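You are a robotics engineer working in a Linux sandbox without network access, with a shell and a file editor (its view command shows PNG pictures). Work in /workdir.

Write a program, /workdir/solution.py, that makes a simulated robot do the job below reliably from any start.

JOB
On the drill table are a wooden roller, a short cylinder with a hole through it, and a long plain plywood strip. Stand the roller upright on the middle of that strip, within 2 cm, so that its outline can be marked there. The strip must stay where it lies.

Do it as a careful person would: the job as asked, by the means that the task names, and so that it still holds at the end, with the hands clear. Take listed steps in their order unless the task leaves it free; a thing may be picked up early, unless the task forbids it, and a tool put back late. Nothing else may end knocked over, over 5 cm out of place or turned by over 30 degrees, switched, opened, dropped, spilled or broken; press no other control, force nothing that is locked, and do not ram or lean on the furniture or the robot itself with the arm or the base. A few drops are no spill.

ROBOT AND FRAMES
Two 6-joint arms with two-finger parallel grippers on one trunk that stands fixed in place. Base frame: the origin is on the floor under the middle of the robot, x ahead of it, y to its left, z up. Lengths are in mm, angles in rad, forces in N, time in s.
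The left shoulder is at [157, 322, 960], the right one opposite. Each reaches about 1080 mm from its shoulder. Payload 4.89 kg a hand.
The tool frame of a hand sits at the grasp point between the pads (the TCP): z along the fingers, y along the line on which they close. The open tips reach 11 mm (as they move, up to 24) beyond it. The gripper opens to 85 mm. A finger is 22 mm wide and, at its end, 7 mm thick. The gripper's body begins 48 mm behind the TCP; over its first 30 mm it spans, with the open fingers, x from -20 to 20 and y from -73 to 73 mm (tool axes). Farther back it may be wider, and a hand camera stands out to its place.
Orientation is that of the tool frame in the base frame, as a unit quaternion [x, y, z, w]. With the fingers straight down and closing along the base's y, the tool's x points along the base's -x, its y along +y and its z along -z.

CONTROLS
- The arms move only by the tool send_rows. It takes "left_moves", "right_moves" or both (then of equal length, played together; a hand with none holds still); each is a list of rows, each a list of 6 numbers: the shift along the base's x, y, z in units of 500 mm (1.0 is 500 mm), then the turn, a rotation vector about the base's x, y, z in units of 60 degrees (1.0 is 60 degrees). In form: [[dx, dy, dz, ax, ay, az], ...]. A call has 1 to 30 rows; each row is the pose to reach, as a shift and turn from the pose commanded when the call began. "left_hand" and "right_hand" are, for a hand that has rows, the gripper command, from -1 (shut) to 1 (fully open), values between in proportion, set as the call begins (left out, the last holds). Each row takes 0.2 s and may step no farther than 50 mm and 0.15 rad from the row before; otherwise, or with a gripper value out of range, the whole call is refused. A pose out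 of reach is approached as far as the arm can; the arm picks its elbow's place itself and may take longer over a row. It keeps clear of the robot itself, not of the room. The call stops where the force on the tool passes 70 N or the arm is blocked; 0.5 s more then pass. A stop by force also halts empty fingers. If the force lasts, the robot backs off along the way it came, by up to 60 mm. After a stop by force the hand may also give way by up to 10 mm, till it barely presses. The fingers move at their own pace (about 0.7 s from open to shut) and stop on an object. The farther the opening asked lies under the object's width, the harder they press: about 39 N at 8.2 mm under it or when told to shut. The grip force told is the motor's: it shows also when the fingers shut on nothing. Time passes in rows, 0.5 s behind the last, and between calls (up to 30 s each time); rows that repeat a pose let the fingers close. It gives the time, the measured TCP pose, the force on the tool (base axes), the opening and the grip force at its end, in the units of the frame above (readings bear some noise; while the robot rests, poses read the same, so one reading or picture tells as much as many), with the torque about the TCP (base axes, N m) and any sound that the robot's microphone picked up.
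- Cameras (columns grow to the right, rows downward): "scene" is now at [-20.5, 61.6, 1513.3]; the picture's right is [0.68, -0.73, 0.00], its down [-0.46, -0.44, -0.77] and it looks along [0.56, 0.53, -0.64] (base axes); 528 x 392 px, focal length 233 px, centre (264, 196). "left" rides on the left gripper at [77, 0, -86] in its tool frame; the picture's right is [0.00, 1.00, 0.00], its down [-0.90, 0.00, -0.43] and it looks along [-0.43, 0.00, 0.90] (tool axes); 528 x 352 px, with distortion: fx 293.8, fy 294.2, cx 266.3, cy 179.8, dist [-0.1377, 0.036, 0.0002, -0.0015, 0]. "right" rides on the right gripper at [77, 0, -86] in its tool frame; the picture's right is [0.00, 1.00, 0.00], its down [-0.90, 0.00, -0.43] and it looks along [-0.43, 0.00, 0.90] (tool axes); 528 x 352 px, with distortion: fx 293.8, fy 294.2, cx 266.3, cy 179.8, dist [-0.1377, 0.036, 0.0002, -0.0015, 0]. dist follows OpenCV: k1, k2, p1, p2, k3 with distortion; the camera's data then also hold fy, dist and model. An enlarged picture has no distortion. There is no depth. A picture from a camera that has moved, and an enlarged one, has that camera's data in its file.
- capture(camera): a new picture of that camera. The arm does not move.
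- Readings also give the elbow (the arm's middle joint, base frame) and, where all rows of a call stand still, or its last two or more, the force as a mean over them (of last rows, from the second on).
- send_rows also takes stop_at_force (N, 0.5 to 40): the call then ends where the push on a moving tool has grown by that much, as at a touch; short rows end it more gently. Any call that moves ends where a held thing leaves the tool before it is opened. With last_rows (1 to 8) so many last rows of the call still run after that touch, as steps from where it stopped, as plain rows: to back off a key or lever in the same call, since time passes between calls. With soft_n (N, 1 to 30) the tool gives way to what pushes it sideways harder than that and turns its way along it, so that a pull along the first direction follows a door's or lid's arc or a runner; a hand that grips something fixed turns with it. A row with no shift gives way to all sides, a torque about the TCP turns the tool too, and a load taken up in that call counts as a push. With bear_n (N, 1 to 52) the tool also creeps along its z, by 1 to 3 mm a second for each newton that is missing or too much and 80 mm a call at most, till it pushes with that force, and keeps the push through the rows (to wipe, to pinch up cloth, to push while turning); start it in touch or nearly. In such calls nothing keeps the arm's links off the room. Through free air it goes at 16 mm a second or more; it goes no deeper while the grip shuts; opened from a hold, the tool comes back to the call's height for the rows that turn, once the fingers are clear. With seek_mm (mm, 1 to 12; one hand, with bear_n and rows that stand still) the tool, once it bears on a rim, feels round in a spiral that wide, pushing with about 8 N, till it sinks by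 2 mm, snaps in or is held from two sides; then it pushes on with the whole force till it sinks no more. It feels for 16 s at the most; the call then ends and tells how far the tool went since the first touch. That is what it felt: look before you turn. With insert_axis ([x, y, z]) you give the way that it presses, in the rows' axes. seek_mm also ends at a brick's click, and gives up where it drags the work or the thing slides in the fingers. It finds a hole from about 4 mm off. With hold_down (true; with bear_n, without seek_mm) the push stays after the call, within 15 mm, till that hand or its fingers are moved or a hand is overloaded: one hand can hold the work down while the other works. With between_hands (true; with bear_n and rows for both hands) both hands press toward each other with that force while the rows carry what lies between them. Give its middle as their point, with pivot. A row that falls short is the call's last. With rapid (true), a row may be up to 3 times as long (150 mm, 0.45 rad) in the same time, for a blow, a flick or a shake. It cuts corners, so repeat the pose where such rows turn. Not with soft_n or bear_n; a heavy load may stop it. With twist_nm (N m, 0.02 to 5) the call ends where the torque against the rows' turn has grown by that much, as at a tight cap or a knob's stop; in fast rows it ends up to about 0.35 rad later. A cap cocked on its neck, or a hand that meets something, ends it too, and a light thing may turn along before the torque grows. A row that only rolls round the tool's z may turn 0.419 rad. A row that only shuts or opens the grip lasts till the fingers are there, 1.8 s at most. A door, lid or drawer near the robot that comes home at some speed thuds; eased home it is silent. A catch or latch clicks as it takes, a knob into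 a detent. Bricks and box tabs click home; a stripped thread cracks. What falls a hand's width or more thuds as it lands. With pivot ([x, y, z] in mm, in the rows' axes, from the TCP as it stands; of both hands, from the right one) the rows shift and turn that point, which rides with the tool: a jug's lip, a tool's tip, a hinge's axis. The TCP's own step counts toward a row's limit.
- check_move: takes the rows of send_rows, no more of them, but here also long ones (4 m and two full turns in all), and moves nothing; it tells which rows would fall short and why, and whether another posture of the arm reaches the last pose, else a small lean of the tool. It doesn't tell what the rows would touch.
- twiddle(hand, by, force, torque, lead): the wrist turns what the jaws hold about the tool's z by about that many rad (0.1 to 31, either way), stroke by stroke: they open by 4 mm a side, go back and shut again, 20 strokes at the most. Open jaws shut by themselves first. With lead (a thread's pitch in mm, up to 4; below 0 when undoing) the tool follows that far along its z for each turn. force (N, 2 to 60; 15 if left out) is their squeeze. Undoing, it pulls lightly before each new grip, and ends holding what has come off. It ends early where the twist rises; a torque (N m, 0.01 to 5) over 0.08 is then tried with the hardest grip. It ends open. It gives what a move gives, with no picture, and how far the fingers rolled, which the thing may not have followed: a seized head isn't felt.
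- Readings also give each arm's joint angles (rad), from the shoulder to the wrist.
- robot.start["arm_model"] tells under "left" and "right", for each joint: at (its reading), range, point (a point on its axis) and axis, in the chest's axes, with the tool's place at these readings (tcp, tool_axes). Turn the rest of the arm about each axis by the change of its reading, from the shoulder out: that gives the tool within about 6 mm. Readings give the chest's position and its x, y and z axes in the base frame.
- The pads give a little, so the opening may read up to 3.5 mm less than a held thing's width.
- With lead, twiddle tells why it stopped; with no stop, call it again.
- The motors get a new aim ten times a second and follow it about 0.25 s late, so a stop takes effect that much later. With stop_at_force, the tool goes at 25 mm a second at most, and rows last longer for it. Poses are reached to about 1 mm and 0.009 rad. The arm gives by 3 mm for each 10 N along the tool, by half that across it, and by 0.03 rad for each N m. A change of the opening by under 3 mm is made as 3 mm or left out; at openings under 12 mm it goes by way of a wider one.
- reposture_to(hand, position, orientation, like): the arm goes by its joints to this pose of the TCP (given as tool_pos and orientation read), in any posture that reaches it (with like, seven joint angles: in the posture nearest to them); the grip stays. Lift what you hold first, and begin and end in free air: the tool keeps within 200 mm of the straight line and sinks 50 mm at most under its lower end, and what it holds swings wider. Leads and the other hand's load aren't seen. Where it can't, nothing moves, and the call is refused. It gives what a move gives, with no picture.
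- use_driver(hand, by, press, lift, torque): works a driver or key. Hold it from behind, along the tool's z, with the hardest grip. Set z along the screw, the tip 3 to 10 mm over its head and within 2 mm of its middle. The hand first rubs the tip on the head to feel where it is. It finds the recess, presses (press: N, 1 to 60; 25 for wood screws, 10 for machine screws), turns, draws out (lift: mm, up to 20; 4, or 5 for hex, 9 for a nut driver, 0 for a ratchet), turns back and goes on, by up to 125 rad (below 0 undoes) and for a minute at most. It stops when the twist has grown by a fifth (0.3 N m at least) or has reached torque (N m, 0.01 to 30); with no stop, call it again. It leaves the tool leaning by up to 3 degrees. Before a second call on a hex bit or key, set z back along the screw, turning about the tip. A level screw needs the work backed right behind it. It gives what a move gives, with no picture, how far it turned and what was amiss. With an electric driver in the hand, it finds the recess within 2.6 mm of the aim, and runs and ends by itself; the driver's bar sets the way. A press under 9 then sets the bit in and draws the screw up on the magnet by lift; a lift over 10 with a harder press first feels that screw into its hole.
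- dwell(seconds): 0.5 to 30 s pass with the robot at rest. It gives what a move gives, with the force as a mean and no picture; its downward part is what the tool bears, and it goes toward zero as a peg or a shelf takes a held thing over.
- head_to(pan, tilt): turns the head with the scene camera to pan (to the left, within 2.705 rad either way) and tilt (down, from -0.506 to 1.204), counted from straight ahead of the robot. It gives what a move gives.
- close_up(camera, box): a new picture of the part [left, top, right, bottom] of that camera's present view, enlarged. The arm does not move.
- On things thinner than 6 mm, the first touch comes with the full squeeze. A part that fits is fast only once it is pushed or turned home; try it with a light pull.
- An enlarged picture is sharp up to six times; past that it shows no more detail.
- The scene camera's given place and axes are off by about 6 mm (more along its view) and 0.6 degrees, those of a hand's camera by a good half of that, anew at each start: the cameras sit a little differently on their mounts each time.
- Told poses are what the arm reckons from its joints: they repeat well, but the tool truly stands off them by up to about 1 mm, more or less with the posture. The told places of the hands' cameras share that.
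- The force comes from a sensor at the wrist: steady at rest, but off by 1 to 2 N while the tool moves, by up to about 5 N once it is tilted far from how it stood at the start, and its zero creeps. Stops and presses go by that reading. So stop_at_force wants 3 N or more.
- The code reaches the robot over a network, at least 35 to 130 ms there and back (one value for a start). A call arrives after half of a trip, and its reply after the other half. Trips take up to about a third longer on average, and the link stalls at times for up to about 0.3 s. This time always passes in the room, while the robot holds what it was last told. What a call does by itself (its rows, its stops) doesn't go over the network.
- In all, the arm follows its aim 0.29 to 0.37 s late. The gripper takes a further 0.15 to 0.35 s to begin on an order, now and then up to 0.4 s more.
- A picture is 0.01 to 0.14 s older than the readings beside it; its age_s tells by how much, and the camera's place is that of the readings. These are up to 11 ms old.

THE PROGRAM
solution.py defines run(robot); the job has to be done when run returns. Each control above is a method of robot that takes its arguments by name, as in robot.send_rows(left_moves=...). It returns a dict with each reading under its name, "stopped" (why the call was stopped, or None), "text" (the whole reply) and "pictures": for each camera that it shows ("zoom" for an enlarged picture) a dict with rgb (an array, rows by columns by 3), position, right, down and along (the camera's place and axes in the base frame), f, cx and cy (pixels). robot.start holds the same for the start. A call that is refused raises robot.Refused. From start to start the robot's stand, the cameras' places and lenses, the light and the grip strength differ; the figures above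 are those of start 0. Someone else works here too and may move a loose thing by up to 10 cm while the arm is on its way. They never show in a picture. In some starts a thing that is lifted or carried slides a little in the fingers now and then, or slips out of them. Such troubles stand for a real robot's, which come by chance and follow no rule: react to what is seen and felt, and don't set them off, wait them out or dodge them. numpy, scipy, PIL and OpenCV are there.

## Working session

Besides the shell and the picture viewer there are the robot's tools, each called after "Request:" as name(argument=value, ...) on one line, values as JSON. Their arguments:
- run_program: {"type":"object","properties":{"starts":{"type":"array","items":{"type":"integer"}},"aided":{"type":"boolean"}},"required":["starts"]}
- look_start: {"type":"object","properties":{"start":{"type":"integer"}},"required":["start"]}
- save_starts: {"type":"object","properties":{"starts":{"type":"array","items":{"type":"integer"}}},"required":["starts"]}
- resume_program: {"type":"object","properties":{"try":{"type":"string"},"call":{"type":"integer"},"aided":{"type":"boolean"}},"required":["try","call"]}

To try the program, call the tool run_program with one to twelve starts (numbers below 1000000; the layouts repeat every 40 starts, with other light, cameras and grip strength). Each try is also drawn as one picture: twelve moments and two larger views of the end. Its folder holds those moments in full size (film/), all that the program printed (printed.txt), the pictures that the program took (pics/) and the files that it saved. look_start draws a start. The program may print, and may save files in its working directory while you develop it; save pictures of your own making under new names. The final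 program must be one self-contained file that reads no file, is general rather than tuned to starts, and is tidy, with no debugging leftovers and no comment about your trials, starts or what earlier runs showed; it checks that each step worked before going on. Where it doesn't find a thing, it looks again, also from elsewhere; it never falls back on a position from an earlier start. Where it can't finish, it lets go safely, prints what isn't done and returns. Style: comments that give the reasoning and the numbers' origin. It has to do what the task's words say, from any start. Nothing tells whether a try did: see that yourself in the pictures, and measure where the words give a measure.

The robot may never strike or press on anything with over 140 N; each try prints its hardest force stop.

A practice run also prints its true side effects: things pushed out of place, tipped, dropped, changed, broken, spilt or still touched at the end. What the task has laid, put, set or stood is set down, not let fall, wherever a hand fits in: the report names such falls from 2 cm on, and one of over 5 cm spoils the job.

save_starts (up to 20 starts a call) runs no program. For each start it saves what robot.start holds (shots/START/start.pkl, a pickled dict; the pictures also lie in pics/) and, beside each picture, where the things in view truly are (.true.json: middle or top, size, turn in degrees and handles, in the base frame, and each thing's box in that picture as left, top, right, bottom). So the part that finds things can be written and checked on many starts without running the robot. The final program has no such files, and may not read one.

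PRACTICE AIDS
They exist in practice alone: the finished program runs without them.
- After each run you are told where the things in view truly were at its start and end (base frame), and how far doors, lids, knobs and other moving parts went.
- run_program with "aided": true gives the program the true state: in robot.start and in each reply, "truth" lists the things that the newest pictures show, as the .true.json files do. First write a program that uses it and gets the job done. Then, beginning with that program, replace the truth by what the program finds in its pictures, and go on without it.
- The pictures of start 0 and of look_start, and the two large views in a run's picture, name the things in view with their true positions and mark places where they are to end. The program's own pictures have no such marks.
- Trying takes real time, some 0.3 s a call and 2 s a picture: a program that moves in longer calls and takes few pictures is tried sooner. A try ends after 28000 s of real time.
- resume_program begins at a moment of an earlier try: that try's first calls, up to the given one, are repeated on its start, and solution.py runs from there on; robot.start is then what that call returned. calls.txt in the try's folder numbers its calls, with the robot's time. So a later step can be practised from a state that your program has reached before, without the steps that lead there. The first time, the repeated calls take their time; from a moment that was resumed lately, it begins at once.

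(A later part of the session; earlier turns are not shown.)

View /tmp/a.png

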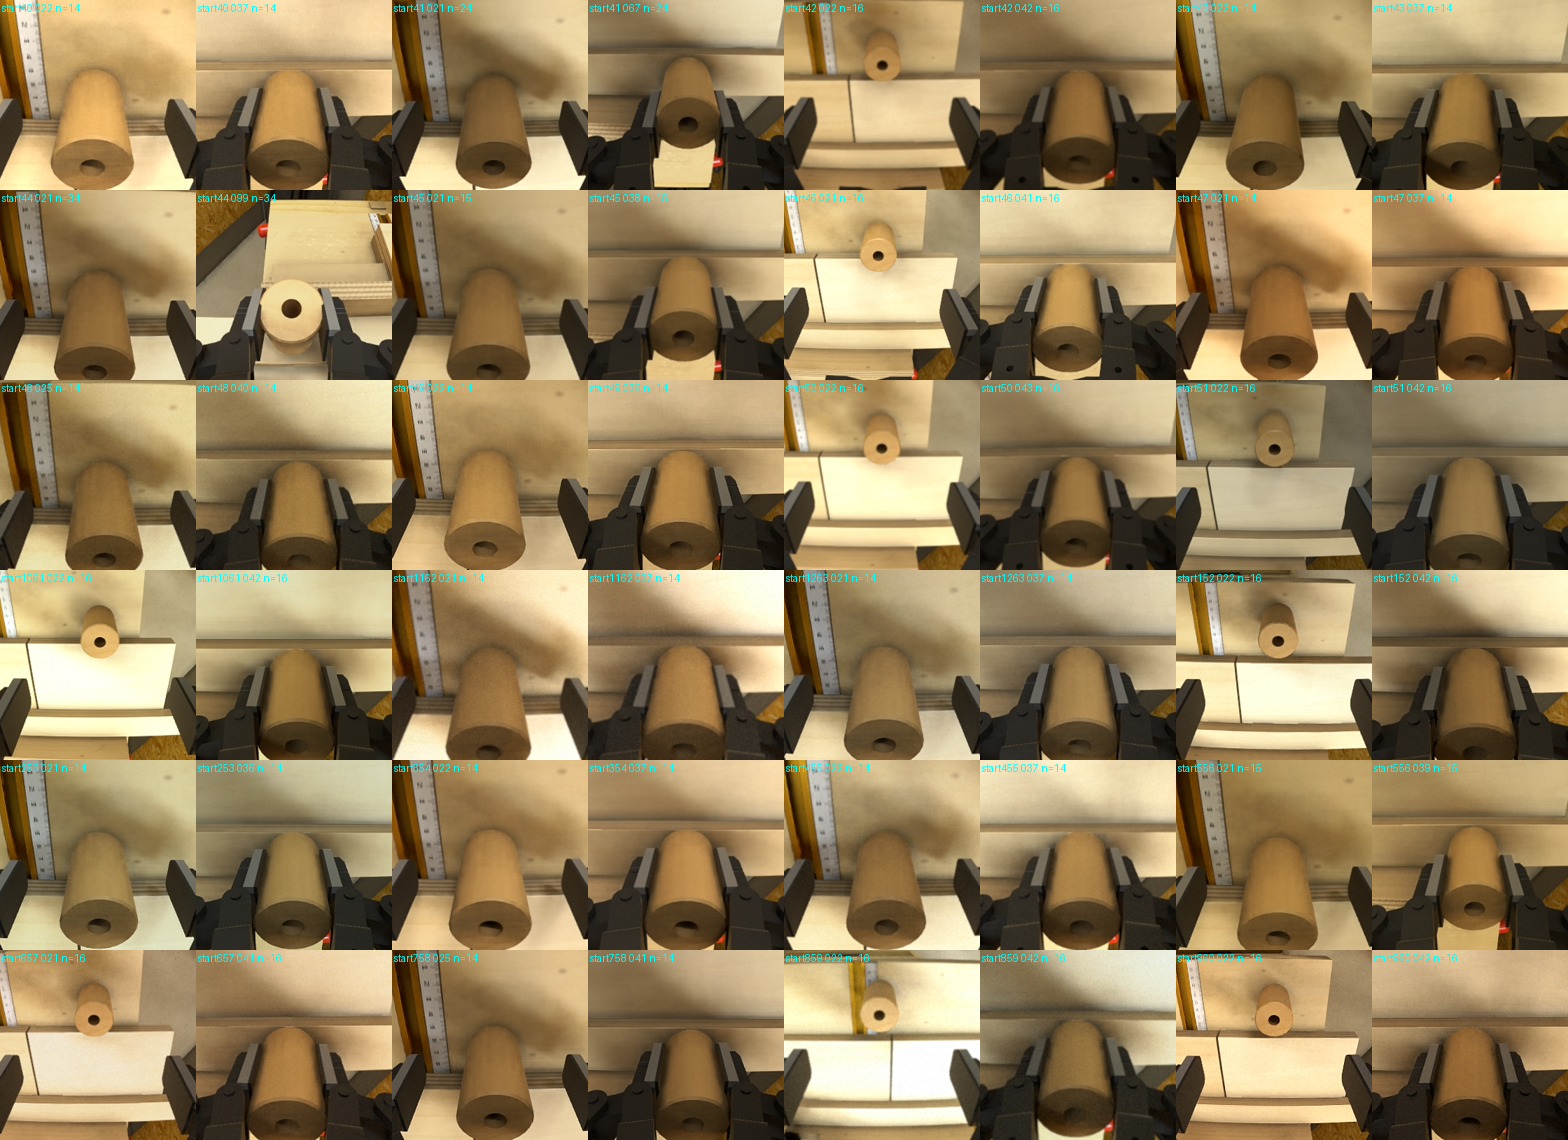

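View /workdir/runs/011_start1061/film.png

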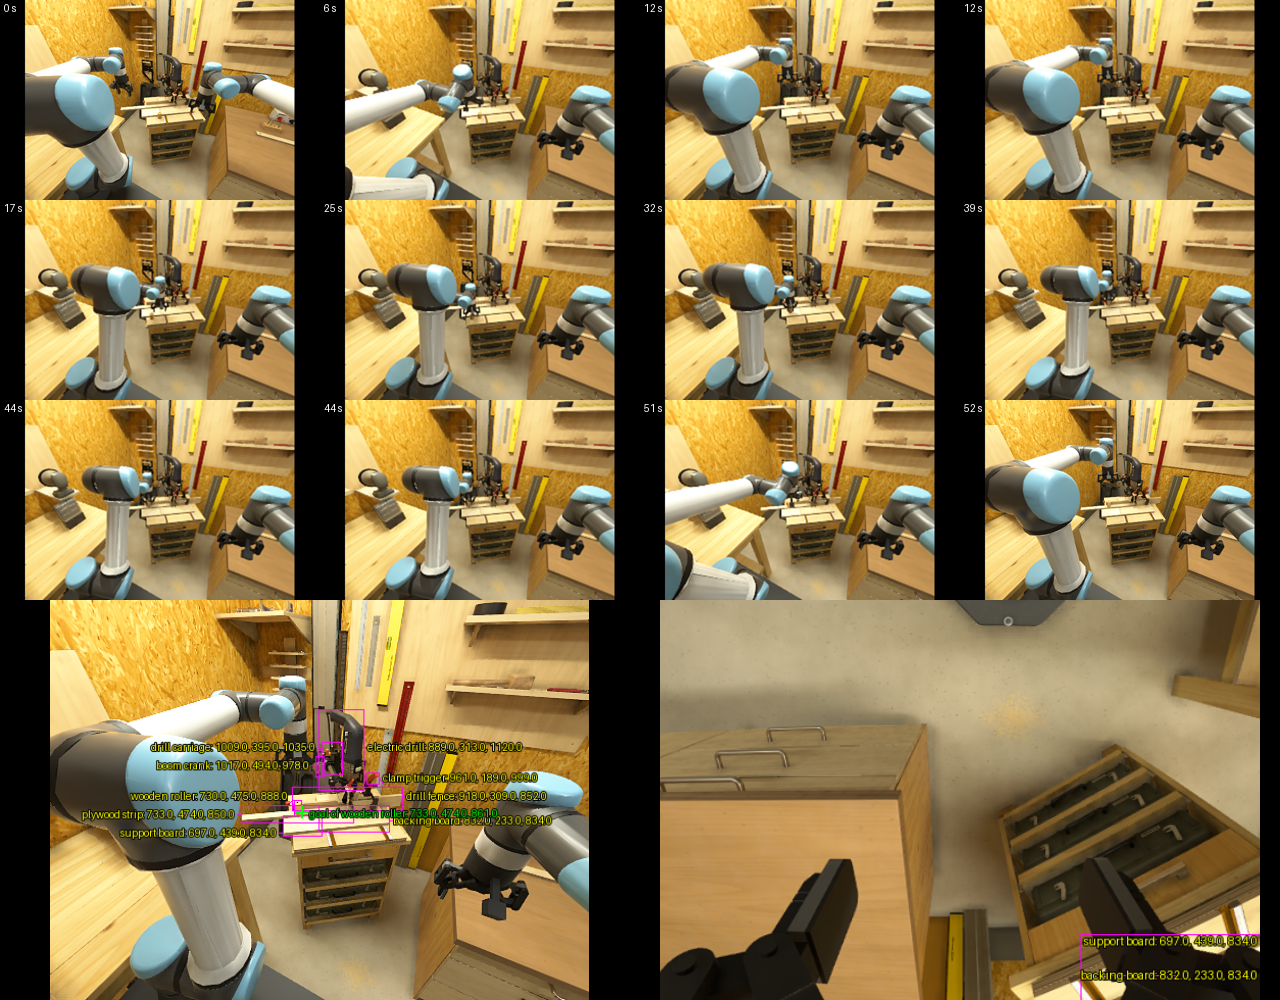

